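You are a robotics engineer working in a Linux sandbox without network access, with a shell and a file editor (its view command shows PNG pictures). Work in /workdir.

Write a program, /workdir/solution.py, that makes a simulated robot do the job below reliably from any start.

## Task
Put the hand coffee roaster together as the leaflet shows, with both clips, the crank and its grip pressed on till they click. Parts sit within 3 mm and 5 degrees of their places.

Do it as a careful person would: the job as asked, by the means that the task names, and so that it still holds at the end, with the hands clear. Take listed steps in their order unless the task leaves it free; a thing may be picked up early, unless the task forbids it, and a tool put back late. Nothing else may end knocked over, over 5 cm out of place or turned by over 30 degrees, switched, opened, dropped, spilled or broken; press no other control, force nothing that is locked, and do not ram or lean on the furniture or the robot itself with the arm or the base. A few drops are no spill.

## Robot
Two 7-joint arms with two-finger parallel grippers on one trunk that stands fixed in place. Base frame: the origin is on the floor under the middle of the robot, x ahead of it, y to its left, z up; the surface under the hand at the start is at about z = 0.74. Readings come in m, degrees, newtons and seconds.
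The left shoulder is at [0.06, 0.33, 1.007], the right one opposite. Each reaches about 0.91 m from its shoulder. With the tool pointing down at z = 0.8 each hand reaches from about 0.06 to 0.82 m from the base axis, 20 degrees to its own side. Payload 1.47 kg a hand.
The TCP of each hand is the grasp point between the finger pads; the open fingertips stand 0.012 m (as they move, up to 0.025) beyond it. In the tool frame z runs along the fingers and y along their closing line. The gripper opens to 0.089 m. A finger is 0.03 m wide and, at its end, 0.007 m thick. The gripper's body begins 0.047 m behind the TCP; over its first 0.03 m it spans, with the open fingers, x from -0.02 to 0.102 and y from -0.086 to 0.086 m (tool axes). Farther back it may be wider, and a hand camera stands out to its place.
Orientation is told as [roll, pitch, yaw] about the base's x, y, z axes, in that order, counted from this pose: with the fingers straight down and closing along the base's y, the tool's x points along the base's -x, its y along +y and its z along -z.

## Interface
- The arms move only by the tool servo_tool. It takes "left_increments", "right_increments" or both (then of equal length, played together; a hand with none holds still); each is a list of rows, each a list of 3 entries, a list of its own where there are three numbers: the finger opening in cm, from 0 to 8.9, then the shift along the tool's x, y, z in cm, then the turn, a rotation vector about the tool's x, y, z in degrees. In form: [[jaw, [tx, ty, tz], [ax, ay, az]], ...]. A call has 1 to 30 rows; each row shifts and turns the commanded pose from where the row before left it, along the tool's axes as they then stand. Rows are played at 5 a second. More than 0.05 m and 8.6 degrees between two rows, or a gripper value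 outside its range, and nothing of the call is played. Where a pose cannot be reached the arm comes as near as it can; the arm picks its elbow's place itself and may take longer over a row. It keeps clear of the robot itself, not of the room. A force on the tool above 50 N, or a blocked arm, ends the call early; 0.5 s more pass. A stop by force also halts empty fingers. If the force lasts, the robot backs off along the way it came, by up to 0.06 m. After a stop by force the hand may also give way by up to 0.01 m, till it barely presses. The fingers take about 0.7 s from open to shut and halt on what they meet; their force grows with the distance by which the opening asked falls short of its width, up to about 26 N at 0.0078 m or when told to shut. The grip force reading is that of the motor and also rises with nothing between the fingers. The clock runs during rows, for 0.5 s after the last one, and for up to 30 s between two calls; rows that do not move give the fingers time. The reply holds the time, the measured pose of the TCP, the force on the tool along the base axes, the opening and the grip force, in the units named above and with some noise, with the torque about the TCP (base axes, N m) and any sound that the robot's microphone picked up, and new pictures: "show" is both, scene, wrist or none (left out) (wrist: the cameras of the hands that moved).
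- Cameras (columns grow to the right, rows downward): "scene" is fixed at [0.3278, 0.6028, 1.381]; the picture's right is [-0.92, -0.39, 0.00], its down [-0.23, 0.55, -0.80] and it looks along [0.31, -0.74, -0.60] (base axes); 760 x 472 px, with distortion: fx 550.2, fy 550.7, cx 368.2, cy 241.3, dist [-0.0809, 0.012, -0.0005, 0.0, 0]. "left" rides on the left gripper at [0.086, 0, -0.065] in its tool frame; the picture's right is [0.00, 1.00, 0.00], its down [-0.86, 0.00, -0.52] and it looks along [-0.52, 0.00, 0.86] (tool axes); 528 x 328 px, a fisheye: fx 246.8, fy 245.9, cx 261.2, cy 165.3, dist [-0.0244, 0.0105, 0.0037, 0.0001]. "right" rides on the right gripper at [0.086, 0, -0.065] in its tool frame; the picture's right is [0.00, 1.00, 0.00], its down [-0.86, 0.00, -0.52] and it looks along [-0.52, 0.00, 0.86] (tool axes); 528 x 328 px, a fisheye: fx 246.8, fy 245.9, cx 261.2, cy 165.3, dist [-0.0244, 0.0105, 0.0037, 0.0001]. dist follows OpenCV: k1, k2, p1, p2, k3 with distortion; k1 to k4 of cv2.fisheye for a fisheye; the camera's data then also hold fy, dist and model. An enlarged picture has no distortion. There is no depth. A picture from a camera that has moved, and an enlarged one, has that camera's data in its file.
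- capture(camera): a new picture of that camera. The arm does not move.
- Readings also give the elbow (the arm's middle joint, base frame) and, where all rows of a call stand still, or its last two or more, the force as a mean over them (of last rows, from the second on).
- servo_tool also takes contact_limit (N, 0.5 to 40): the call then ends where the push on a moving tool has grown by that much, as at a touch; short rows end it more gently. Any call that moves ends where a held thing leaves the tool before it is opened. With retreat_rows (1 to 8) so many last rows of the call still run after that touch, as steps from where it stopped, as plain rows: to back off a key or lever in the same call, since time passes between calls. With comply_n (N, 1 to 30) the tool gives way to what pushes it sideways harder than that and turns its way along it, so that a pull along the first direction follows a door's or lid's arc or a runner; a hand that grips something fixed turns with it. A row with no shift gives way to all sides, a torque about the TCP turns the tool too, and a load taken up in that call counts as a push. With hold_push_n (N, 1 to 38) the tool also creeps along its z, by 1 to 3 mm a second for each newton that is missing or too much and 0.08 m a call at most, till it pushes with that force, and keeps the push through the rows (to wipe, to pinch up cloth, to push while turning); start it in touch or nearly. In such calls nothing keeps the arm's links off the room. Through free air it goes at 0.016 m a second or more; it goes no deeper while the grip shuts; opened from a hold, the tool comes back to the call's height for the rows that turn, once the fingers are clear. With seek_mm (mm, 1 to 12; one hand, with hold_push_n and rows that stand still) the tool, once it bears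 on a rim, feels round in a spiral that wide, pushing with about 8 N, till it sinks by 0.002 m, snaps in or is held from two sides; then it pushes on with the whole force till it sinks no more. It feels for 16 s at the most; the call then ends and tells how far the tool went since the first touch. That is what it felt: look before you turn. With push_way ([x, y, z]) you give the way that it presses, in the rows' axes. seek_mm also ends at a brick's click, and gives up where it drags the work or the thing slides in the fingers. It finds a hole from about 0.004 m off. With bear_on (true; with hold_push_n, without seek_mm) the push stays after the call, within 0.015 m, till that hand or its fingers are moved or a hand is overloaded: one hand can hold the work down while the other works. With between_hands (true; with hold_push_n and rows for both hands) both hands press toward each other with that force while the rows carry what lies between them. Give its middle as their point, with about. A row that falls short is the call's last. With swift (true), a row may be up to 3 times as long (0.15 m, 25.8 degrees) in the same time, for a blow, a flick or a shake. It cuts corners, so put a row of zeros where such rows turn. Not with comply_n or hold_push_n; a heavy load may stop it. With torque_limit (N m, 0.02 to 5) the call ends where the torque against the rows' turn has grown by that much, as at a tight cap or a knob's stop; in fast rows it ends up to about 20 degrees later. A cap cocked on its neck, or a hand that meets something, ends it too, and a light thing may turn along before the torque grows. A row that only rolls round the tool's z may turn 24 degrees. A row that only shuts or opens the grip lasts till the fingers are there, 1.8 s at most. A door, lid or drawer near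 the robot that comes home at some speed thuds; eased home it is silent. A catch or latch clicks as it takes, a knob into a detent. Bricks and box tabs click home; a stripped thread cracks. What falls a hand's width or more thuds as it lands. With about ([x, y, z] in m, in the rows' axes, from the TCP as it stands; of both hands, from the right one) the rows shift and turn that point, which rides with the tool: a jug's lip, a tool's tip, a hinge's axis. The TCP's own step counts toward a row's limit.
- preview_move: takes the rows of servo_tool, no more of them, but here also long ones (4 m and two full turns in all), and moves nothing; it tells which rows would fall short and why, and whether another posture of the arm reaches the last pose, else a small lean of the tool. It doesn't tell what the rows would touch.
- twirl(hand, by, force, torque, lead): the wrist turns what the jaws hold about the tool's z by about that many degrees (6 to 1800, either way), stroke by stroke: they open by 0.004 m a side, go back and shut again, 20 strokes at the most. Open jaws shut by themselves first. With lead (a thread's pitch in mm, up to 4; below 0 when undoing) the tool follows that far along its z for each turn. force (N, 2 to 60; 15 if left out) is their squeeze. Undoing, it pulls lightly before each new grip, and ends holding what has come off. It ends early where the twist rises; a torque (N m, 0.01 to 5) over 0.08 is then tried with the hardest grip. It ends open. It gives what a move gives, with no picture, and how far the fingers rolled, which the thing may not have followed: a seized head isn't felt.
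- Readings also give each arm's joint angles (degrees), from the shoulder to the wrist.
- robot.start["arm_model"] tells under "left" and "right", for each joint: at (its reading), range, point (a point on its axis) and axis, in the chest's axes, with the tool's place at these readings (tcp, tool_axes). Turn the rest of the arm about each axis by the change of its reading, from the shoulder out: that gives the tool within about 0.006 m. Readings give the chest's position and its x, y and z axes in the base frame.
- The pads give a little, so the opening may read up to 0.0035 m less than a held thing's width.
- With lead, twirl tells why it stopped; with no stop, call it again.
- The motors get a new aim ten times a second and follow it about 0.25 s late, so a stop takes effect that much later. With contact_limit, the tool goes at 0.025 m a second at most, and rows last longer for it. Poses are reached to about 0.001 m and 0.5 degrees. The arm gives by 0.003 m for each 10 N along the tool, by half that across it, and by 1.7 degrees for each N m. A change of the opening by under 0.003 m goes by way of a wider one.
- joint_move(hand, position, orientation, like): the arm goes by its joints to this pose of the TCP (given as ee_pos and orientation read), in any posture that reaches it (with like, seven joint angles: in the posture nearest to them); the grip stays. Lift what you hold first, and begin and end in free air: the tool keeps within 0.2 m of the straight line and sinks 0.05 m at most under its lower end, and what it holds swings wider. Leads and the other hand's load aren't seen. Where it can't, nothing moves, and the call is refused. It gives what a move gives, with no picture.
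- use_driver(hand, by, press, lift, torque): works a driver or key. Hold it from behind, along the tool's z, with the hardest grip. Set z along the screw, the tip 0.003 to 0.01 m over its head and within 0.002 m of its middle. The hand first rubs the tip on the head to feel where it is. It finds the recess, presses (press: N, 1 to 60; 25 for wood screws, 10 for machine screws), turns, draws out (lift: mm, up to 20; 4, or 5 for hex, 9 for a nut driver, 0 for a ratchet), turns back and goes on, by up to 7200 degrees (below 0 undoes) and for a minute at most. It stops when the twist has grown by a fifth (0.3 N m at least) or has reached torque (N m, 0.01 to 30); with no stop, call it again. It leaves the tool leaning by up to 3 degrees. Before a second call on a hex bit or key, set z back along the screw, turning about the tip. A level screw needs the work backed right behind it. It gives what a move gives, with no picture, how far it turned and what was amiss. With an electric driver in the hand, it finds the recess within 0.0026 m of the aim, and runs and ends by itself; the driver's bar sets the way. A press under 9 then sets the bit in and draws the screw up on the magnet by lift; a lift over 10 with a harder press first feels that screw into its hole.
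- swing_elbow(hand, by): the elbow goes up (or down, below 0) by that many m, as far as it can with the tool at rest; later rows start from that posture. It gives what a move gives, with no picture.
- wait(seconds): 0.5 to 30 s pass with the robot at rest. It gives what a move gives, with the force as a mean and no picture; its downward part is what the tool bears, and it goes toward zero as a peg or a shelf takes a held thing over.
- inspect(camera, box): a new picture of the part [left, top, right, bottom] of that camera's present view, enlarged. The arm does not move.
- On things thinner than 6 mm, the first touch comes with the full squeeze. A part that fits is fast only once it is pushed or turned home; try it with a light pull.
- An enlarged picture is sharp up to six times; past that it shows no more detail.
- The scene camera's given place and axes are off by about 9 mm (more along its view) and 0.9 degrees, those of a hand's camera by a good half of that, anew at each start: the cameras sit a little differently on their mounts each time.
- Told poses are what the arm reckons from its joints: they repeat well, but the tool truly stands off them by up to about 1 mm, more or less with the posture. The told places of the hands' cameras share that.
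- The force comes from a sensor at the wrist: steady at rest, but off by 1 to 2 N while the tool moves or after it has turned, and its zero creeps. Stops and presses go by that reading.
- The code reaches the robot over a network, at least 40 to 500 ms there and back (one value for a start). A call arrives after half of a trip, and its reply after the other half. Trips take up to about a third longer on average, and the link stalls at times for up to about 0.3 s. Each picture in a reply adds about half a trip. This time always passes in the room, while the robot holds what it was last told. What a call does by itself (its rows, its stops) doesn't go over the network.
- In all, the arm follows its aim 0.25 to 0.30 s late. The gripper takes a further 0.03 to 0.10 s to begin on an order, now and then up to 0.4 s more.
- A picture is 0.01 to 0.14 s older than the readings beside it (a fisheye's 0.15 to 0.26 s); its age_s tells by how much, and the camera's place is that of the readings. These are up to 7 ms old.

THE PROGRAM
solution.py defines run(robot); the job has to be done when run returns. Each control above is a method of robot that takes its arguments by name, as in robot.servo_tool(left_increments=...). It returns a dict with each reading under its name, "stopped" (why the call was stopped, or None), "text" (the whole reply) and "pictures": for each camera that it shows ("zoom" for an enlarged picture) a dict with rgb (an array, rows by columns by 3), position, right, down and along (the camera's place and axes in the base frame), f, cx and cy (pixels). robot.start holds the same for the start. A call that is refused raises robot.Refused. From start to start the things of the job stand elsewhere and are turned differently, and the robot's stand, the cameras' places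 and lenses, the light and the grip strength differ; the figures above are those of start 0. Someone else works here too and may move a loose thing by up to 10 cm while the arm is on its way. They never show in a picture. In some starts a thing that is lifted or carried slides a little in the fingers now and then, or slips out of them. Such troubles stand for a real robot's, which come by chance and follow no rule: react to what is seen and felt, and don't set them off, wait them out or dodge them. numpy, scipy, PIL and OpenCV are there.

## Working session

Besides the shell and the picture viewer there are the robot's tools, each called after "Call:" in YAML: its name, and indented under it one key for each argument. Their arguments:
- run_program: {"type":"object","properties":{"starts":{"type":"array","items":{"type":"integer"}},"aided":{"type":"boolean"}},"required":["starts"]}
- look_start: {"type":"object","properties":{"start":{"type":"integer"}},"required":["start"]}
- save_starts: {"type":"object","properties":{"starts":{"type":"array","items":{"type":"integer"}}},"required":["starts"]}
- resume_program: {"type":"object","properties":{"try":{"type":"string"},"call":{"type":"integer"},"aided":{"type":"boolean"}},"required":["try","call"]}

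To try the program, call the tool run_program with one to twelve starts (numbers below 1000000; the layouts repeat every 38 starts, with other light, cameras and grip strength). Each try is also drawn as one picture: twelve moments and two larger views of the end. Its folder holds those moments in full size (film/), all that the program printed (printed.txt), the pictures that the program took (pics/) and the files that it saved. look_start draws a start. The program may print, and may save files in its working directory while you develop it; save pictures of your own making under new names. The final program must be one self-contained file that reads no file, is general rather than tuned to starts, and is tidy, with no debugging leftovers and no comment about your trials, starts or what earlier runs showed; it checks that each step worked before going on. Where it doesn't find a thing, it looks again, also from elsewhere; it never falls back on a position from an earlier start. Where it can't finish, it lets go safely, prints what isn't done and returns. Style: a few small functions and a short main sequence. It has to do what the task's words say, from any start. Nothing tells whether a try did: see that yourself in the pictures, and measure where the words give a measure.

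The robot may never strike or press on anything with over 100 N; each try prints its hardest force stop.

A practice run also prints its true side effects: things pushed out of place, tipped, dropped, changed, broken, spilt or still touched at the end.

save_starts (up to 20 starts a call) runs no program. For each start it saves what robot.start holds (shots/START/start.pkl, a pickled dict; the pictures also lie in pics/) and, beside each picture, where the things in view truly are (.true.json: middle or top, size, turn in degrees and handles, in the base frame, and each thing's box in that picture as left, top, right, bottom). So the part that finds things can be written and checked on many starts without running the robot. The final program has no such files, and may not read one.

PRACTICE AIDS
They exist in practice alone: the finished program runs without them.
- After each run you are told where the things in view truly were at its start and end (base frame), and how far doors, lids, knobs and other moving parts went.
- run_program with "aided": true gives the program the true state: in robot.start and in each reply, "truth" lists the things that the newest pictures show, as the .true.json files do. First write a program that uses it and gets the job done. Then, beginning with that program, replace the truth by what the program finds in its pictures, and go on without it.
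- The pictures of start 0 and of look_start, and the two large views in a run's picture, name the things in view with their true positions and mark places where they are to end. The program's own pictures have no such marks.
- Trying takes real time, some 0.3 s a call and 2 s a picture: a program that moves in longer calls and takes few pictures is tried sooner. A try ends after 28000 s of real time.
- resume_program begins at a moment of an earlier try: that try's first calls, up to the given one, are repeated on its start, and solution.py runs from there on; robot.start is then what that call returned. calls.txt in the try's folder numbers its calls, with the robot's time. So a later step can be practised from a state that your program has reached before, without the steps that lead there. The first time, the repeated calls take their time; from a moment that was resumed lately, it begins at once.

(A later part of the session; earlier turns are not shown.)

```bash
cd /workdir && wc -l src/*.py && cat build.sh && cat src/a_geom.py src/b_parts.py
```

```text
  256 src/a_geom.py
  119 src/b_parts.py
  180 src/c_view.py
  169 src/d_find.py
   92 src/d_hunt.py
  241 src/e_hand.py
   94 src/f_plan.py
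  157 src/g_look.py
  414 src/h_steps.py
  235 src/z_dev.py
   58 src/z_drop.py
 2015 total
#!/bin/bash
# [EXTRA=src/z_drop.py] build.sh [final | state.pkl [until]]
cd /workdir
if [ "$1" = final ]; then cat src/[a-h]_*.py > solution.py; else
cat src/[a-h]_*.py src/z_dev.py $EXTRA > solution.py
echo "_RESUME, _UNTIL = '$1', ${2:-None}" >> solution.py; [ -n "$CHANCE" ] && echo "_S['chance'] = $CHANCE" >> solution.py; fi
python3 -m py_compile solution.py && python3 -m pyflakes solution.py 2>/dev/null | head
"""Assembles the hand coffee roaster of the leaflet, guided by the two hand cameras.

Lengths are in millimetres and angles in degrees; poses are 4 x 4 matrices in the base frame.
"""
from contextlib import suppress
from dataclasses import dataclass
from functools import lru_cache
from itertools import product
from operator import itemgetter

import cv2
import numpy as np
from numpy.linalg import inv, norm
from scipy.ndimage import maximum_filter, maximum_filter1d
from scipy.optimize import least_squares
from scipy.spatial import ConvexHull
from scipy.spatial.distance import cdist
from scipy.spatial.transform import Rotation

TABLE = 740.0


class Trouble(Exception):
    """A step that did not work out."""


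# ---------------------------------------------------------------- poses

def frame(origin=(0, 0, 0), axes=np.eye(3)):
    pose = np.eye(4)
    pose[:3, :3], pose[:3, 3] = axes, origin
    return pose


def shift(x=0.0, y=0.0, z=0.0):
    return frame((x, y, z))


def turn(x=0.0, y=0.0, z=0.0):
    """The pose that turns by this rotation vector."""
    return frame(axes=cv2.Rodrigues(np.radians([x, y, z], dtype=float))[0])


def nudge(six):
    return shift(*six[:3]) @ turn(*six[3:])


def nudges(sixes):
    poses = np.tile(np.eye(4), (len(sixes), 1, 1))
    poses[:, :3, :3], poses[:, :3, 3] = Rotation.from_rotvec(sixes[:, 3:], degrees=True).as_matrix(), sixes[:, :3]
    return poses


def batches(items, size):
    return [items[k:k + size] for k in range(0, len(items), size)]


def offset(pose):
    """The six numbers that nudge() would need for this pose."""
    return np.r_[pose[:3, 3], Rotation.from_matrix(pose[:3, :3]).as_rotvec(degrees=True)]


def apply(pose, points):
    """The points as moved by a pose, or by each of a stack of poses."""
    origin = pose[:3, 3] if pose.ndim == 2 else pose[..., None, :3, 3]
    return np.asarray(points) @ pose[..., :3, :3].swapaxes(-1, -2) + origin


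def heading(pose):
    return np.degrees(np.arctan2(pose[1, 0], pose[0, 0]))


def unit(vectors):
    return vectors / (norm(vectors, axis=-1, keepdims=True) + 1e-9)


def dot(a, b):
    return (a * b).sum(-1)


def angle(a, b):
    return np.degrees(np.arccos(np.clip(dot(a, b), -1, 1)))


def steps_between(a, b, pace):
    """Poses that lead straight from a to b, at most this far and 8 degrees apart."""
    six = offset(inv(a) @ b)
    count = int(max(norm(six[:3]) / pace, norm(six[3:]) / 8.3)) + 1
    return [a @ nudge(six * k / count) for k in range(1, count + 1)]


DOWN, first = turn(y=180), itemgetter(0)


# ---------------------------------------------------------------- solid models

def hull_planes(hull):
    return hull.equations[np.unique(hull.equations.round(4), axis=0, return_index=True)[1]]


def hull_edges(hull):
    """Rows of: start, end, and the normals of the two faces that meet there."""
    normals = hull.equations[:, :3]
    return np.array([[*hull.points[np.delete(hull.simplices[a], k)], normals[a], normals[b]]
                     for a, around in enumerate(hull.neighbors) for k, b in enumerate(around)
                     if a < b and normals[a] @ normals[b] < 0.9999])


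def span_inside(planes, starts, ways, margin):
    """Where the rays enter and leave a convex body that is grown by the margin."""
    room = margin - planes[:, 3] - starts @ planes[:, :3].T
    slope = ways @ planes[:, :3].T + 1e-12
    reach = room / slope
    return np.where(slope < 0, reach, 0).max(1), np.where(slope > 0, reach, np.inf).min(1)


class Solid:
    """The convex hull of some corners, less that of a hollow."""

    def __init__(self, corners, hollow=None):
        self.corners, self.hollow_corners = np.array(corners, float), hollow
        hulls = [ConvexHull(c) for c in (corners, hollow) if c is not None]
        self.planes, *self.hollows = [hull_planes(h) for h in hulls]
        self.edges = np.concatenate([hull_edges(h) for h in hulls])

    def moved(self, pose):
        hollow = self.hollow_corners
        return Solid(apply(pose, self.corners), None if hollow is None else apply(pose, hollow))

    def hides(self, points, ways):
        enter, leave = span_inside(self.planes, points, ways, -0.15)
        hit = enter < np.minimum(leave, 1)
        for planes in self.hollows:
            opens, shuts = span_inside(planes, points, ways, 0.15)
            hit &= (opens > enter) | (shuts < leave)
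        return hit

    def distance(self, points):
        outer, *inner = [(points @ p[:, :3].T + p[:, 3]).max(1) for p in (self.planes, *self.hollows)]
        return np.max([outer, *[-d for d in inner]], axis=0)

    def first_hit(self, starts, way):
        """How far each ray goes before it meets the solid."""
        enter, leave = span_inside(self.planes, starts, way, 0)
        for planes in self.hollows:
            opens, shuts = span_inside(planes, starts, way, 0.01)
            enter = np.where((opens <= enter) & (enter < shuts), shuts, enter)
        return np.where(enter < leave, enter, np.inf)


def box(xs, ys, zs):
    """A pair gives the two sides; a single number gives a width about zero."""
    return Solid(list(product(*[(-s / 2, s / 2) if np.isscalar(s) else s for s in (xs, ys, zs)])))


def circles(*profile):
    angles = np.linspace(0, 2 * np.pi, 40, endpoint=False)
    return [(d / 2 * np.cos(a), d / 2 * np.sin(a), z) for d, z in profile for a in angles]


def disc(diameter, low, high, bore=None, floor=None):
    hollow = circles((bore, floor or low), (bore, high)) if bore else None
    return Solid(circles((diameter, low), (diameter, high)), hollow)


def lathed(*profile):
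    """A convex round body, from (diameter, height) pairs."""
    return Solid(circles(*profile))


def plate(outline, thickness):
    return Solid([(x, y, z) for x, z in outline for y in (-thickness / 2, thickness / 2)])


def mirrored(*solids, x=False, y=False):
    signs = product((1, -1) if x else (1,), (1, -1) if y else (1,))
    return [s.moved(np.diag([a, b, 1.0, 1.0])) for a, b in signs for s in solids]


class Shape:
    """A union of solids, with points spread along its edges."""

    def __init__(self, *solids):
        self.solids = solids
        self.corners = np.concatenate([s.corners for s in solids])
        self.low, self.high = self.corners.min(0), self.corners.max(0)
        self.middle, self.radius = (self.low + self.high) / 2, norm(self.high - self.low) / 2
        self.props = self.corners[np.unique((self.corners @ np.array(list(product((-1, -0.4, 0.4, 1), repeat=3))).T).argmax(0))]
        self.spacing, edges = np.sqrt(self.radius) / 5, np.concatenate([s.edges for s in solids])
        lengths = norm(edges[:, 1] - edges[:, 0], axis=1)
        ends = np.cumsum(lengths)
        marks = np.arange(0.2, ends[-1], self.spacing)
        k = np.searchsorted(ends, marks)
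        self.tangents = (edges[k, 1] - edges[k, 0]) / lengths[k, None]
        self.points = edges[k, 1] - self.tangents * (ends[k] - marks)[:, None]
        self.normals = edges[k, 2:]
        self.sharp = (edges[k, 2] * edges[k, 3]).sum(1) < 0.85

    def hides(self, points, eye):
        return np.any([s.hides(points, eye - points) for s in self.solids], axis=0)

    def distance(self, points):
        return np.min([s.distance(points) for s in self.solids], axis=0)

    def outline(self, eye):
        """Points and tangents of the edges that an eye at this place sees."""
        facing = np.einsum('nij,nj->ni', self.normals, eye - self.points) > 0
        k = np.flatnonzero(self.sharp | (facing[:, 0] != facing[:, 1]))
        k = k[~self.hides(self.points[k], eye)]
        return self.points[k], self.tangents[k]

    @lru_cache(4096)
    def sketch(self, *way):
        """A few points and tangents of the outline as it is seen from this way."""
        outline = np.array(self.outline(self.middle + 400 * unit(np.array(way))))
        return outline[:, np.linspace(0, outline.shape[1] - 1, 64).astype(int)]


@dataclass(eq=False)
class Thing:
    """A shape at a pose. origin: where it was last picked up. astray: how far it sits from its place on the base."""
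    shape: Shape
    pose: np.ndarray
    holder: 'Thing' = None
    origin: np.ndarray = None
    astray: tuple = (0, 0, 0)

    @property
    def middle(self):
        return apply(self.pose, self.shape.middle)

    @property
    def corners(self):
        return apply(self.pose, self.shape.corners)

    def moved(self, motion):
        return Thing(self.shape, motion @ self.pose, self.holder)

    def hides(self, points, eye):
        near = norm(np.cross(unit(points - eye), self.middle - eye), axis=1) < self.shape.radius
        if near.any():
            near[near] = self.shape.hides(apply(inv(self.pose), points[near]), apply(inv(self.pose), eye))
        return near


def outlines(things, eye, others=()):
    """Points and tangents of the things' edges that the eye sees past the others."""
    found = []
    for thing in things:
        points, tangents = thing.shape.outline(apply(inv(thing.pose), eye))
        points, tangents = apply(thing.pose, points), tangents @ thing.pose[:3, :3].T
        seen = np.ones(len(points), bool)
        for other in {*things, *others} - {thing}:
            seen[seen] = ~other.hides(points[seen], eye)
        found.append(np.hstack([points, tangents])[seen])
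    return np.hsplit(np.concatenate(found), 2)


# ---------------------------------------------------------------- the kit

# Colours: by how much, at least and at most, a part is warmer (red over blue) than the table around it.
ANY, NEUTRAL, WARM = (-9, 9), (0.06, 0.35), (0.25, 9)


class Part(Shape):
    """A kind of part.

    turns: in how many turns about its z it is the same. pinches: where the fingers can take it, as
    (a pose whose y is the closing line, width). load: the (part, pose) pairs that it holds at first.
    flips: other motions after which its model is the same.
    """

    def __init__(self, name, colour, turns, pinches, solids, load=(), flips=()):
        super().__init__(*solids)
        self.name, self.colour, self.pinches, self.load, self.flips = name, colour, pinches, load, [np.eye(4), *flips]
        self.round = turns > 2
        self.symmetries = np.array([turn(z=360 * k / turns) for k in range(turns)])

    @lru_cache
    def laden(self, *load):
        """This part and the (part, place) pairs that it holds, as one part; places as the six numbers of nudge()."""
        solids = [solid.moved(nudge(place)) for part, place in load for solid in part.solids]
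        return Part(self.name, self.colour, 1, [], [*self.solids, *solids]) if load else self


ROUND, ACROSS, OUTWARD, ENDWISE = 24, turn(z=90), turn(y=90), turn(x=90)
BASE = Part('base', ANY, 1, [(shift(z=18), 82.2)],
            [box(158.6, 93, (0.5, 10)),
             *mirrored(box((52.7, 57.3), 82.2, (10, 27.4)), box((66.5, 70.9), 82.2, (10, 27.4)), x=True),
             *mirrored(box((57.3, 66.5), (36.6, 41.1), (10, 27.4)), x=True, y=True),
             *mirrored(box(105.4, (30.1, 33.4), (10, 21.6)), box(105.4, (37.4, 41.1), (10, 21.6)), y=True)])
PAN = Part('chaff pan', ANY, 2, [(shift(z=19), 58), (shift(50, 0, 19) @ ACROSS, 2.5)],
           [Solid(box(102.2, 57.6, (0, 22)).corners, box(97.2, 52.6, (4, 22)).corners), disc(51.4, 4, 9.8, bore=47.6)])
CUP = Part('burner cup', WARM, ROUND, [(shift(z=25), 44)], [disc(44, 0, 28, bore=38, floor=3)])
WICK = Part('wick', NEUTRAL, ROUND, [(shift(z=14), 32.8)], [lathed((30.6, 0), (32.8, 2.4), (32.8, 17))])
RING = Part('flame ring', NEUTRAL, ROUND, [(shift(z=12), 43.8)],
            [disc(34.5, 0, 6, bore=25), disc(43.8, 6, 14, bore=25)])
LID = Part('snuffer lid', WARM, ROUND, [(shift(z=18.5), 15.9)],
           [disc(22.6, 0, 6), disc(29.8, 6, 9), disc(11.2, 9, 12), disc(15.9, 12, 20.8)])
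STAND = Part('stand', WARM, 2, [(shift(z=109), 8), (shift(z=105) @ ACROSS, 43.6), (shift(z=32) @ ACROSS, 72)],
             [plate([(-36, 0), (36, 0), (36, 40.4), (21.8, 88), (-21.8, 88), (-36, 40.4)], 8),
              *mirrored(box((10.4, 21.8), 8, (88, 112)), x=True)])
SHIELD = Part('wind shield', WARM, 2, [(shift(z=49), 3), (shift(34, 0, 25.8) @ ENDWISE, 51.6)],
              [box(104, 3, (0, 51.6)), *[disc(5.8, -1.5, 1.5).moved(shift(x, 0, 25.8) @ ENDWISE) for x in range(-40, 41, 16)]],
              flips=[shift(z=51.6) @ turn(x=180)])
BEARING = Part('bearing block', WARM, 2, [(shift(z=12.5), 15), (shift(z=12.5) @ ACROSS, 29.6)],
               [box(20, 14.8, (0, 4.5)),
                *mirrored(plate([(4.9, 4.5), (10, 4.5), (10, 15.1), (6, 15.1), (4.9, 11.1)], 14.8), x=True),
                *mirrored(box((10, 14.6), (4.8, 7.4), (0, 15.1)), x=True, y=True)])
DRUM = Part('drum', ANY, 1, [(turn(x=roll), 56) for roll in (0, -15, 15, -30, 30)],
            [s.moved(turn(y=90)) for s in (disc(56, -48, 48), disc(16, -53, 53), disc(7.8, -73, 72.5),
                                           disc(13, 72.5, 78.7), lathed((6.8, 78.7), (6.8, 90), (4.2, 92)))],
            flips=[turn(x=roll) for roll in range(360)])
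CLIP = Part('clip', NEUTRAL, 2, [(shift(z=15) @ ACROSS, 44), (shift(z=15), 15.7)],
            [box(43.6, 15.5, (8.9, 17.8)),
             *mirrored(plate([(4.5, 8.9), (7.75, 8.9), (7.75, 1.6), (5.6, 0), (4.5, 1.6)], 43.6).moved(ACROSS), y=True)])
CRANK = Part('crank', NEUTRAL, 1, [(shift(z=11), 20), (shift(z=11) @ ACROSS, 20), (shift(17.6, 0, 3) @ ACROSS, 55)],
             [disc(19.8, 0, 13.5, bore=7.6), box((9, 45.2), 13.1, (0, 6.2)),
              lathed((7, 6.2), (7, 24.5), (5, 26.3)).moved(shift(38))])
GRIP = Part('grip', WARM, ROUND, [(shift(z=30), 22)],
            [disc(17, 0, 8.2), lathed((17, 8.2), (22, 12), (22, 32.6), (15, 36.5))])
RACK = Part('rack', WARM, 1, [],
            [box(110, (-69, 72), (0, 6)),
             *[box(110, ys, (6, 20)) for ys in ((-69, -59), (-55, -21), (-17, 14.5), (23.5, 52.5), (61.5, 72))]],
            load=[(part, shift(0, y, 6)) for part, y in ((SHIELD, -57), (SHIELD, -19), (STAND, 19), (STAND, 57))])
CRADLE = Part('cradle', ANY, 1, [], mirrored(box(88, (21, 30), (0, 12)), y=True), load=[(DRUM, shift(z=33))])
KIT = (BASE, RACK, CRADLE, PAN, CUP, WICK, RING, LID, GRIP, CRANK, BEARING, BEARING, CLIP, CLIP)


# ---------------------------------------------------------------- the gripper

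def rounded(half_width, far, corner, ys):
    arc = np.radians(np.linspace(0, 90, 6))
    return Solid([(side * (half_width - corner + corner * np.cos(a)), y, z + way * corner * np.sin(a))
                  for side in (1, -1) for way, z in ((1, far - corner), (-1, corner - 39.4))
                  for a in arc for y in ys])


FINGER = Shape(rounded(14.65, -2.05, 3, (0, 2.08)), rounded(15.2, 0, 4, (2.08, 7.23)))
KNUCKLE = Shape(Solid([(x, y, z) for x in (-12, 12) for y, z in ((7, -14), (15, -40), (42, -58), (2, -58))]))
PALM = Shape(box(46, 110, (-150, -47)))
MOUNT = frame((86, 0, -65), Rotation.from_matrix([[0, -.8563, -.5165], [1, 0, 0], [0, -.5165, .8563]]).as_matrix())


def fingertip(gap):
    """How far the fingertips stand beyond the TCP at this opening."""
    return np.sqrt(55 ** 2 - (gap / 2 - 8.9) ** 2) - 28.6


def limbs(tool, gap):
    """The two fingers, their knuckles and the palm."""
    sides = [tool @ turn(z=side) @ shift(0, gap / 2, fingertip(gap)) for side in (0, 180)]
    return [*[Thing(shape, side) for shape in (FINGER, KNUCKLE) for side in sides], Thing(PALM, tool)]


def lattice(xs, ys, zs, step):
    """Points on the faces of a box."""
    ticks = [np.linspace(low, high, int((high - low) / step) + 2) for low, high in (xs, ys, zs)]
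    points = np.array(list(product(*ticks)))
    return points[((points == points.min(0)) | (points == points.max(0))).any(1)]


@lru_cache
def gripper(width, opening):
    """Points on the hand, in its own frame, that bound it while it shuts from this opening to this width."""
    finger = np.r_[lattice((-15.2, 15.2), (0, 1), (-39, 0), 5), lattice((-15.2, 15.2), (0, 1), (-58, -46), 8)]
    outside = opening / 2 + np.interp(finger[:, 2], (-58, -39, -14, 0), (42, 16, 7.3, 7.3))
    finger[:, 1] = width / 2 + finger[:, 1] * (outside - width / 2)
    finger[:, 2] += fingertip(width)
    links = max(opening / 2 + 44, 60)
    return np.concatenate([finger, finger * (1, -1, 1),
                           lattice((-23, 23), (-links, links), (-77, -45), 12),
                           lattice((58, 107), (-28, 28), (-92, -44), 10),
                           lattice((-40, 60), (-62, 62), (-150, -77), 20),
                           lattice((-50, 50), (-50, 50), (-290, -150), 26)]).astype(np.float32)
```

```bash
cd /workdir && cat src/c_view.py src/d_find.py
```

```text
# ---------------------------------------------------------------- pictures

def sample(image, pixels):
    grid = pixels.astype(np.float32).reshape(-1, 2)
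    rows = np.pad(grid, ((0, -len(grid) % 512), (0, 0))).reshape(-1, 512, 2)
    values = cv2.remap(image, rows, None, cv2.INTER_LINEAR)
    return values.reshape(-1, image.shape[2])[:len(grid)].reshape(*pixels.shape[:-1], -1)


def told_camera(picture):
    axes = np.array([picture['right'], picture['down'], picture['along']]).T
    return frame(1000 * np.array(picture['position']), Rotation.from_matrix(axes).as_matrix())


class View:
    """An enlarged picture of a hand's camera, with that camera's pose."""

    def __init__(self, picture, gap, correction):
        self.picture, self.f, self.centre = picture, picture['f'], np.array([picture['cx'], picture['cy']])
        self.size, self.limbs = picture['rgb'].shape[:2], limbs(told_camera(picture) @ inv(MOUNT), gap)
        self.correct(correction)

    @property
    def tone(self):
        return cv2.LUT(self.picture['rgb'], np.log(np.arange(256, dtype=np.float32) + 25))

    @property
    def warmth(self):
        return cv2.transform(self.tone, np.array([(1.0, 0, -1)]))

    def correct(self, correction):
        self.camera, self.drift = told_camera(self.picture) @ correction, np.eye(4)
        self.eye = self.camera[:3, 3]

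    def anchor(self, motion):
        """Moves the camera so that things which it showed as moved by this motion are in their places."""
        self.camera, self.drift = inv(motion) @ self.camera, inv(motion) @ self.drift
        self.eye = self.camera[:3, 3]

    def pixels(self, points):
        seen = (points - self.eye) @ self.camera[:3, :3]
        return self.f * seen[..., :2] / seen[..., 2:] + self.centre

    def shows(self, pixels, border=4):
        return ((pixels > border) & (pixels < np.array(self.size[::-1]) - 1 - border)).all(-1)

    def scale(self, point):
        """Pixels to a millimetre at this point."""
        return self.f / ((point - self.eye) @ self.camera[:3, 2])

    def trace(self, points, tangents):
        """Pixels of edge points and the edges' normals in the picture."""
        pixels = self.pixels(points)
        along = self.pixels(points + 0.1 * tangents) - pixels
        return pixels, unit(along[..., ::-1] * (1, -1))

    def edges(self, things, others=()):
        """Points and tangents of the things' edges, as far as the picture shows them."""
        points, tangents = outlines(things, self.eye, [*others, *self.limbs])
        shown = self.shows(self.pixels(points))
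        return points[shown], tangents[shown]

    def mask(self, things):
        """An image that is one where these things are."""
        mask = np.zeros(self.size, np.uint8)
        for corners in (apply(thing.pose, solid.corners) for thing in things for solid in thing.shape.solids):
            if ((corners - self.eye) @ self.camera[:3, 2]).min() > 5:
                cv2.fillConvexPoly(mask, cv2.convexHull(self.pixels(corners).round().astype(np.int32)), 1)
        return mask

    @lru_cache(10)
    def slopes(self, blur):
        return slope_products(self.tone, blur)

    def contrast(self, pixels, normals, blur):
        return across(sample(self.slopes(blur), pixels), normals[..., 0], normals[..., 1])


def slope_products(tone, blur):
    smooth = cv2.GaussianBlur(tone, (0, 0), blur)
    slopes = [cv2.Sobel(smooth, -1, *order) * blur / 8 for order in ((1, 0), (0, 1))]
    return np.dstack([cv2.transform(slopes[a] * slopes[b], np.full((1, 3), 1 / 3)) for a, b in ((0, 0), (0, 1), (1, 1))])


def across(products, nx, ny):
    """How strongly the colour changes along this normal, less how strongly it does square to it."""
    xx, xy, yy = np.moveaxis(products, -1, 0)
    power = np.maximum(xx * (nx * nx) + xy * (2 * nx * ny) + yy * (ny * ny), 0)
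    return np.maximum(np.sqrt(power) - np.sqrt(np.maximum(xx + yy - power, 0)), 0)


def saturate(contrast):
    return contrast ** 2 / (contrast ** 2 + 0.02 ** 2)


def nearest_edges(view, pixels, normals, reach):
    """For each point: the step along its normal to the likeliest edge, and that edge's weight."""
    steps = np.linspace(-2.5, 2.5, 2 * int(5 * reach) + 1) * reach
    profile = view.contrast(pixels[:, None] + normals[:, None] * steps[:, None], normals[:, None], 1.0)
    before, here, after = profile[:, :-2], profile[:, 1:-1], profile[:, 2:]
    merit = saturate(here) * (here >= before) * (here > after) * np.exp(-0.5 * (steps[1:-1] / reach) ** 2)
    k = np.arange(len(pixels)), merit.argmax(1)
    fine = 0.5 * (after[k] - before[k]) / np.maximum(2 * here[k] - before[k] - after[k], 1e-6)
    return steps[k[1] + 1] + fine.clip(-0.5, 0.5) * (steps[1] - steps[0]), merit[k]


def fit_edges(shots, motion, freedom, reaches=(4, 3, 2, 2, 1.5, 1.2)):
    """The numbers x for which motion(x, view) lays the outlines onto the edges in the views.

    shots holds (view, points, tangents); freedom tells how far each number is likely to stray
    from zero. Also gives the support: the share of the outlines that the pictures bear out.
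    """
    freedom = np.array(freedom, float)
    x, steps = np.zeros(len(freedom)), np.diag(freedom) * 1e-3
    for reach in reaches:
        matrix, pull, merits = np.eye(len(x)), -x / np.maximum(freedom, 1e-9), []
        for view, points, tangents in shots:
            pose = motion(x, view)
            pixels, normals = view.trace(apply(pose, points), tangents @ pose[:3, :3].T)
            miss, merit = nearest_edges(view, pixels, normals, reach)
            slopes = 1e3 * np.array([dot(view.pixels(apply(motion(x + s, view), points)) - pixels, normals)
                                     for s in steps])
            weighted = slopes * merit / (3 * reach) ** 2
            matrix, pull = matrix + weighted @ slopes.T, pull + weighted @ miss
            merits.append(merit)
        x += np.linalg.solve(matrix, pull) * freedom
    return x, np.concatenate(merits).mean()


def best_trial(shots, pivot, spread, steps):
    """Tries motions about the pivot on a grid, and gives the one that puts most outline on edges."""
    radius = max(norm(points - points.mean(0), axis=1).max() for _, points, _ in shots)
    steps = [*steps] + [np.degrees(steps[0] / radius)] * 3
    grid = np.array(list(product(*[np.linspace(-s, s, 2 * int(np.ceil(s / d)) + 1) for s, d in zip(spread, steps)])))
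    trials, score = pivot @ nudges(grid) @ inv(pivot), 0
    for view, points, tangents in shots:
        k = np.linspace(0, len(points) - 1, min(len(points), 200)).astype(int)
        blur = max(1.0, round(0.5 * steps[0] * view.scale(points.mean(0))))
        traces = (view.trace(apply(some, points[k]), tangents[k] @ some[:, :3, :3].swapaxes(1, 2)) for some in batches(trials, 200))
        score = score + np.concatenate([saturate(view.contrast(*trace, blur) / 2).mean(1) for trace in traces])
    return trials[np.argmax(score * (1 + 0.08 / (1 + ((3 * grid / np.maximum(spread, 1e-9)) ** 2).sum(1))))]


def register(views, things, others, spread, freedom, pivot=None):
    """The motion that takes these things to where the views show them, and its support.

    spread bounds the search and freedom the fit after it, as nudges of the pivot.
    """
    pivot = shift(*things[0].middle) if pivot is None else pivot
    facing = [view for view in views if view.shows(view.pixels(things[0].corners)).any()]
    shots = [shot for shot in ((view, *view.edges(things, others)) for view in facing) if len(shot[1]) > 30]
    if not shots:
        return np.eye(4), 0.0
    rough = best_trial(shots, pivot, spread, [max(spread[:3]) / 8 + 0.2] * 3)
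    x, support = fit_edges(shots, lambda x, _: rough @ pivot @ nudge(x) @ inv(pivot), freedom)
    return rough @ pivot @ nudge(x) @ inv(pivot), support


def distance_to(mask):
    return cv2.distanceTransform(1 - mask, cv2.DIST_L2, 3)


def likeness(view, thing, others):
    """How well the view bears out the thing, by its outline, by the lack of other edges and by its colour; and a weight."""
    pixels, normals = view.trace(*view.edges([thing], others))
    if len(pixels) < 30:
        return 0.0, 0
    body, drawn, scale = view.mask([thing]), np.zeros(view.warmth.shape, np.uint8), view.scale(thing.middle)
    outside, inside = distance_to(body) / scale, distance_to(1 - body) / scale
    drawn[tuple(pixels.round().astype(int).T[::-1])] = 1
    clear, stray = view.mask([*others, *view.limbs]) == 0, distance_to(drawn) > max(2.5, scale)
    power = np.minimum(view.slopes(1.0)[..., ::2].sum(-1), 0.004) * (outside < 5) * (inside < 3)
    explained = power[~stray].sum() / power[~stray | clear].sum()
    own, around = [view.warmth[clear & zone] for zone in (inside > 1, (outside > 2) & (outside < 8))]
    (low, high), colour = thing.shape.colour, 1.0
    if min(len(own), len(around)) > 30 and thing.holder is None:
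        colour = np.interp(np.median(own) - np.median(around), (low - 0.6 * abs(low), low, high, high + 0.1), (0, 1, 1, 0))
    return nearest_edges(view, pixels, normals, 1.2)[1].mean() * np.sqrt(explained) * colour, len(pixels)


# ---------------------------------------------------------------- finding parts

CORNER, CELL, CELLS, WAYS = np.array([230.0, -470.0]), 1.5, (492, 630), 8
XS, YS = np.meshgrid(*[start + CELL * np.arange(count) for start, count in zip(CORNER, CELLS)])


def cells_at(points):
    return np.clip(((points[..., :2] - CORNER) / CELL + 0.5).astype(int), 0, np.subtract(CELLS, 1))


def value_under(points, chart):
    cells = cells_at(points)
    return chart[cells[..., 1], cells[..., 0]]


def distances(things):
    """A chart of how far it is to the nearest of these things."""
    taken = np.zeros(CELLS[::-1], np.uint8)
    for thing in things:
        cv2.fillConvexPoly(taken, cv2.convexHull(cells_at(thing.corners).astype(np.int32)), 1)
    return CELL * np.minimum(distance_to(taken), 1e3)


def charted(view, image, border=cv2.BORDER_CONSTANT):
    """An image of this view as it falls on the table."""
    table = view.camera[:3, :3].T @ np.c_[np.eye(3)[:, :2] * CELL, np.r_[CORNER, TABLE] - view.eye]
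    lens = np.array([[view.f, 0, view.centre[0]], [0, view.f, view.centre[1]], [0, 0, 1]])
    return cv2.warpPerspective(image, lens @ table, CELLS, flags=cv2.INTER_LINEAR | cv2.WARP_INVERSE_MAP, borderMode=border)


def edge_charts(view, colour, others, blur):
    """For each of several directions: the edges beside this colour, as bytes about 128; zero for what is out of sight."""
    tone, shown = charted(view, view.tone, cv2.BORDER_REPLICATE), charted(view, 1 - view.mask([*others, *view.limbs]))
    shown[[0, -1]] = shown[:, [0, -1]] = 0
    warmth = cv2.blur(tone[..., 0] - tone[..., 2], (2, 2))
    warmer = warmth - cv2.medianBlur(np.clip(100 * warmth + 100, 0, 255).astype(np.uint8), 51) / 100 + 1
    gate = shown * (0.3 + 0.7 * cv2.dilate(cv2.inRange(warmer, *colour), np.ones((3, 3))) / np.float32(255))
    products = slope_products(tone, 0.7)
    charts = [cv2.GaussianBlur(saturate(across(products, np.cos(a), np.sin(a)) / 1.5) * gate, (0, 0), blur / CELL)
              for a in np.pi * np.arange(WAYS, dtype=np.float32) / WAYS]
    return np.array([(127 * (chart - 0.7 * cv2.blur(chart, (int(6 * blur),) * 2)) + 128.5) * shown for chart in charts], np.uint8)


def votes(shape, poses, xs, ys, eye, charts):
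    """For each pose at each place on this grid, and each quarter of its outline: the edges there, and the share in sight."""
    middles = apply(poses, shape.middle[None])
    ways = np.einsum('aji,aj->ai', poses[:, :3, :3], unit(eye - middles[:, 0] - (xs.mean(), ys.mean(), 0)))
    points, tangents = np.stack([shape.sketch(*way) for way in np.round(5 * ways).tolist()], axis=1)
    points, tangents = apply(poses, points), tangents @ poses[:, :3, :3].swapaxes(1, 2)
    order = np.arctan2(*(points - middles).T[:2]).T.argsort(1)[..., None]
    points, tangents = [np.take_along_axis(values, order, 1) for values in (points, tangents)]
    normals = np.cross(tangents, points + (xs.mean(), ys.mean(), 0) - eye)
    way = np.round(np.arctan2(normals[..., 1], normals[..., 0]) / np.pi * WAYS).astype(int) % WAYS
    gain = (eye[2] - TABLE) / (eye[2] - points[..., 2:])
    i, j = [np.clip(((points[..., k, None] + grid - eye[k]) * gain + eye[k] - CORNER[k]) / CELL + 0.5, 0, CELLS[k] - 1).astype(int)
            for k, grid in enumerate((xs, ys))]
    rows = (way[..., None] * CELLS[1] + j) * CELLS[0]
    taken = charts.take(i[..., None] + rows[..., None, :]).reshape(len(poses), 4, 16, len(xs), len(ys))
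    total, shown = taken.sum(2, np.int16), (taken > 0).sum(2, np.int16)
    return np.array([(total - 128 * shown) / 127, shown], np.float32) / 16


def sightings(views, shape, poses, others, allowed):
    """Shifts these poses of the shape all over the allowed cells, and gives those that the views show best."""
    step, found = max(2, shape.radius / 18), []
    charts = [edge_charts(view, shape.colour, others, step / 2) for view in views]
    for x, y in product(np.arange(XS.min(), XS.max(), 18 * step), np.arange(YS.min(), YS.max(), 18 * step)):
        xs, ys = x + step * np.arange(18), y + step * np.arange(18)
        places = np.dstack(np.meshgrid(xs, ys, indexing='ij'))
        seeing = [(view.eye, chart) for view, chart in zip(views, charts) if value_under(places, chart[0]).any()]
        if seeing and value_under(places, allowed).any():
            edges, shown = sum(votes(shape, poses, xs, ys, *seen) for seen in seeing)
            scores = (np.maximum(edges, 0) / (shown + 0.3)).prod(1) * value_under(places, allowed)
            k, i, j = np.unravel_index(scores.argmax(), scores.shape)
            found.append((scores.max(), shift(xs[i], ys[j]) @ poses[k]))
    found = np.array([pose for _, pose in sorted(found, key=lambda entry: -entry[0])]).reshape(-1, 4, 4)
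    middles = apply(found, shape.middle[None])[:, 0]
    return list(found[~np.tril(cdist(middles, middles) < 3 * step, -1).any(1)])


def appraise(views, thing, others, reach=3, tilt=0):
    """How well the views bear out the thing within reach of its pose, and the pose that fits them best."""
    twist = 0 if thing.shape.round and abs(thing.pose[2, 2]) > 0.99 else 150 / thing.shape.radius
    spread, freedom = (reach, reach, 0, 0, 0, twist), (2, 2, 0.3 + tilt / 3, tilt, tilt, twist / 2)
    thing = thing.moved(register(views, [thing], others, spread, freedom)[0])
    fits = [register([view], [thing], others, (2, 2, 0, 0, 0, 0), (1.5, 1.5, 0, 0, 0, twist / 4)) for view in views]
    scores, weights = np.transpose([(0, 1), *[likeness(view, thing.moved(motion), others)
                                              for view, (motion, support) in zip(views, fits) if support]])
    return scores @ weights / (weights.sum() + 0.15 * weights.max()), thing.pose


@lru_cache
def attitudes(part):
    """The turns that lay the part on each face that it can rest on, the most upright first."""
    planes, centre, faces = hull_planes(ConvexHull(part.corners)), part.points.mean(0), []
    for *normal, level in planes[planes[:, 2].argsort()]:
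        foot = centre - np.multiply(normal, normal @ centre + level)
        if (planes @ (*foot, 1)).max() < 0.01 and all(angle(part.symmetries[:, :3, :3] @ normal, face).min() > 10 for face in faces):
            faces.append(np.array(normal))
    return [frame(axes=Rotation.align_vectors((0, 0, -1), face)[0].as_matrix()) for face in faces[:6]]


def turned(shape, attitude):
    """The attitude at all headings, about the shape's middle and lying on the table."""
    centred = shift(*-apply(attitude, shape.middle)[:2], TABLE - apply(attitude, shape.corners)[:, 2].min()) @ attitude
    turns = len(shape.symmetries) if abs(attitude[2, 2]) > 0.99 else 1
    step = np.degrees(1.3 * max(2, shape.radius / 18) / shape.radius)
    return np.array([turn(z=yaw) @ centred for yaw in np.arange(0, 360 / turns if turns < ROUND else 1, step)])


def level(pose):
    """The pose set down flat on the table."""
    return shift(*pose[:2, 3], TABLE) @ turn(z=heading(pose))


def warmths(views, things):
    """A chart of the least warmth of colour that any view shows past these things."""
    charts = [np.where(charted(view, 1 - cv2.dilate(view.mask([*things, *view.limbs]), np.ones((9, 9)))),
                       cv2.blur(charted(view, view.warmth, cv2.BORDER_REPLICATE), (3, 3)), np.nan) for view in views]
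    return np.fmin.reduce(charts)


def leaflet_slopes(warmth):
    """A chart of the heights of the two leaflets, which lean side by side at the back and are warmer than the table."""
    level = np.nanpercentile(warmth, 30)
    slopes = np.tanh(100 * np.nan_to_num(np.gradient(cv2.GaussianBlur(np.clip(warmth, level, level + 0.4), (0, 0), 1.5))))
    rim = np.array([(0, y, 0, 0, 1) for y in range(0, 420, 5)] + [(x, y, 0, 1 - y / 210, 0) for x in range(0, 60, 3) for y in (0, 420)])
    places, found = np.array(list(product(range(740, 921, 3), range(-450, -80, 4), (0,)))), []
    for yaw in range(-6, 7):
        points = places[:, None] + apply(turn(z=yaw), rim[:, :3])
        scores = value_under(points, slopes[0]) @ rim[:, 3] + value_under(points, slopes[1]) @ rim[:, 4]
        found.append((scores.max(), shift(*places[scores.argmax()]) @ turn(z=yaw)))
    best = max(found, key=first)[1]
    x, y, _ = np.moveaxis(apply(inv(best), np.dstack([XS, YS, 0 * XS])), -1, 0)
    x = np.where(y > 585, XS - best[0, 3] + 10, np.where(abs(y - 210) < 215, x + 2, x - 120))
    return np.maximum(1.8 * x, 0)


def opened(mask, size):
    return cv2.morphologyEx(mask.astype(np.uint8), cv2.MORPH_OPEN, np.ones((size, size)))


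def surroundings(views, things):
    """Charts of the heights of what is not of the kit (leaflets, warm-coloured clutter) and of the open table top."""
    warmth = warmths(views, [])
    patches = cv2.connectedComponentsWithStats(opened(warmth < np.nanpercentile(warmth, 30) + 0.2, 9))[2][1:]
    near, right = CORNER + CELL * patches[patches[:, 4].argmax(), :2] + 15
    slopes, table = leaflet_slopes(warmth), (XS > near) & (YS > right)
    clutter = opened((warmths(views, things) > 0.2) & (distances(things) > 14) & table, 4)
    return (TABLE + np.maximum(np.where(clutter, 50, 1.5), slopes)).astype(np.float32), table & (slopes == 0)


def has_label(views, base):
    """How much brighter than the rest of that side the place of the FRONT label is."""
    xs, zs = np.meshgrid(np.arange(-45, 45.1, 0.5), np.arange(3, 7.1, 0.5))
    points, marks = apply(base, np.dstack([xs, np.full(xs.shape, -46.5), zs])), [0.0]
    for view in views:
        if angle(unit(view.eye - points[0, 90]), -base[:3, 1]) < 78:
            light = sample(view.tone, view.pixels(points))[..., 1].mean(0)
            marks.append(light[abs(xs[0]) < 12].mean() - np.median(light[abs(xs[0]) > 18]))
    return max(marks)


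def has_shaft(views, drum):
    """How well the views show the long end of the drum's shaft where this pose of the drum puts it."""
    end, body = Thing(Shape(*DRUM.solids[3:]), drum), Thing(Shape(*DRUM.solids[:3]), drum)
    return np.mean([register([view], [end], [body], (2, 2, 0, 0, 0, 0), (1, 1, 1, 0, 0, 0))[1] for view in views])
```

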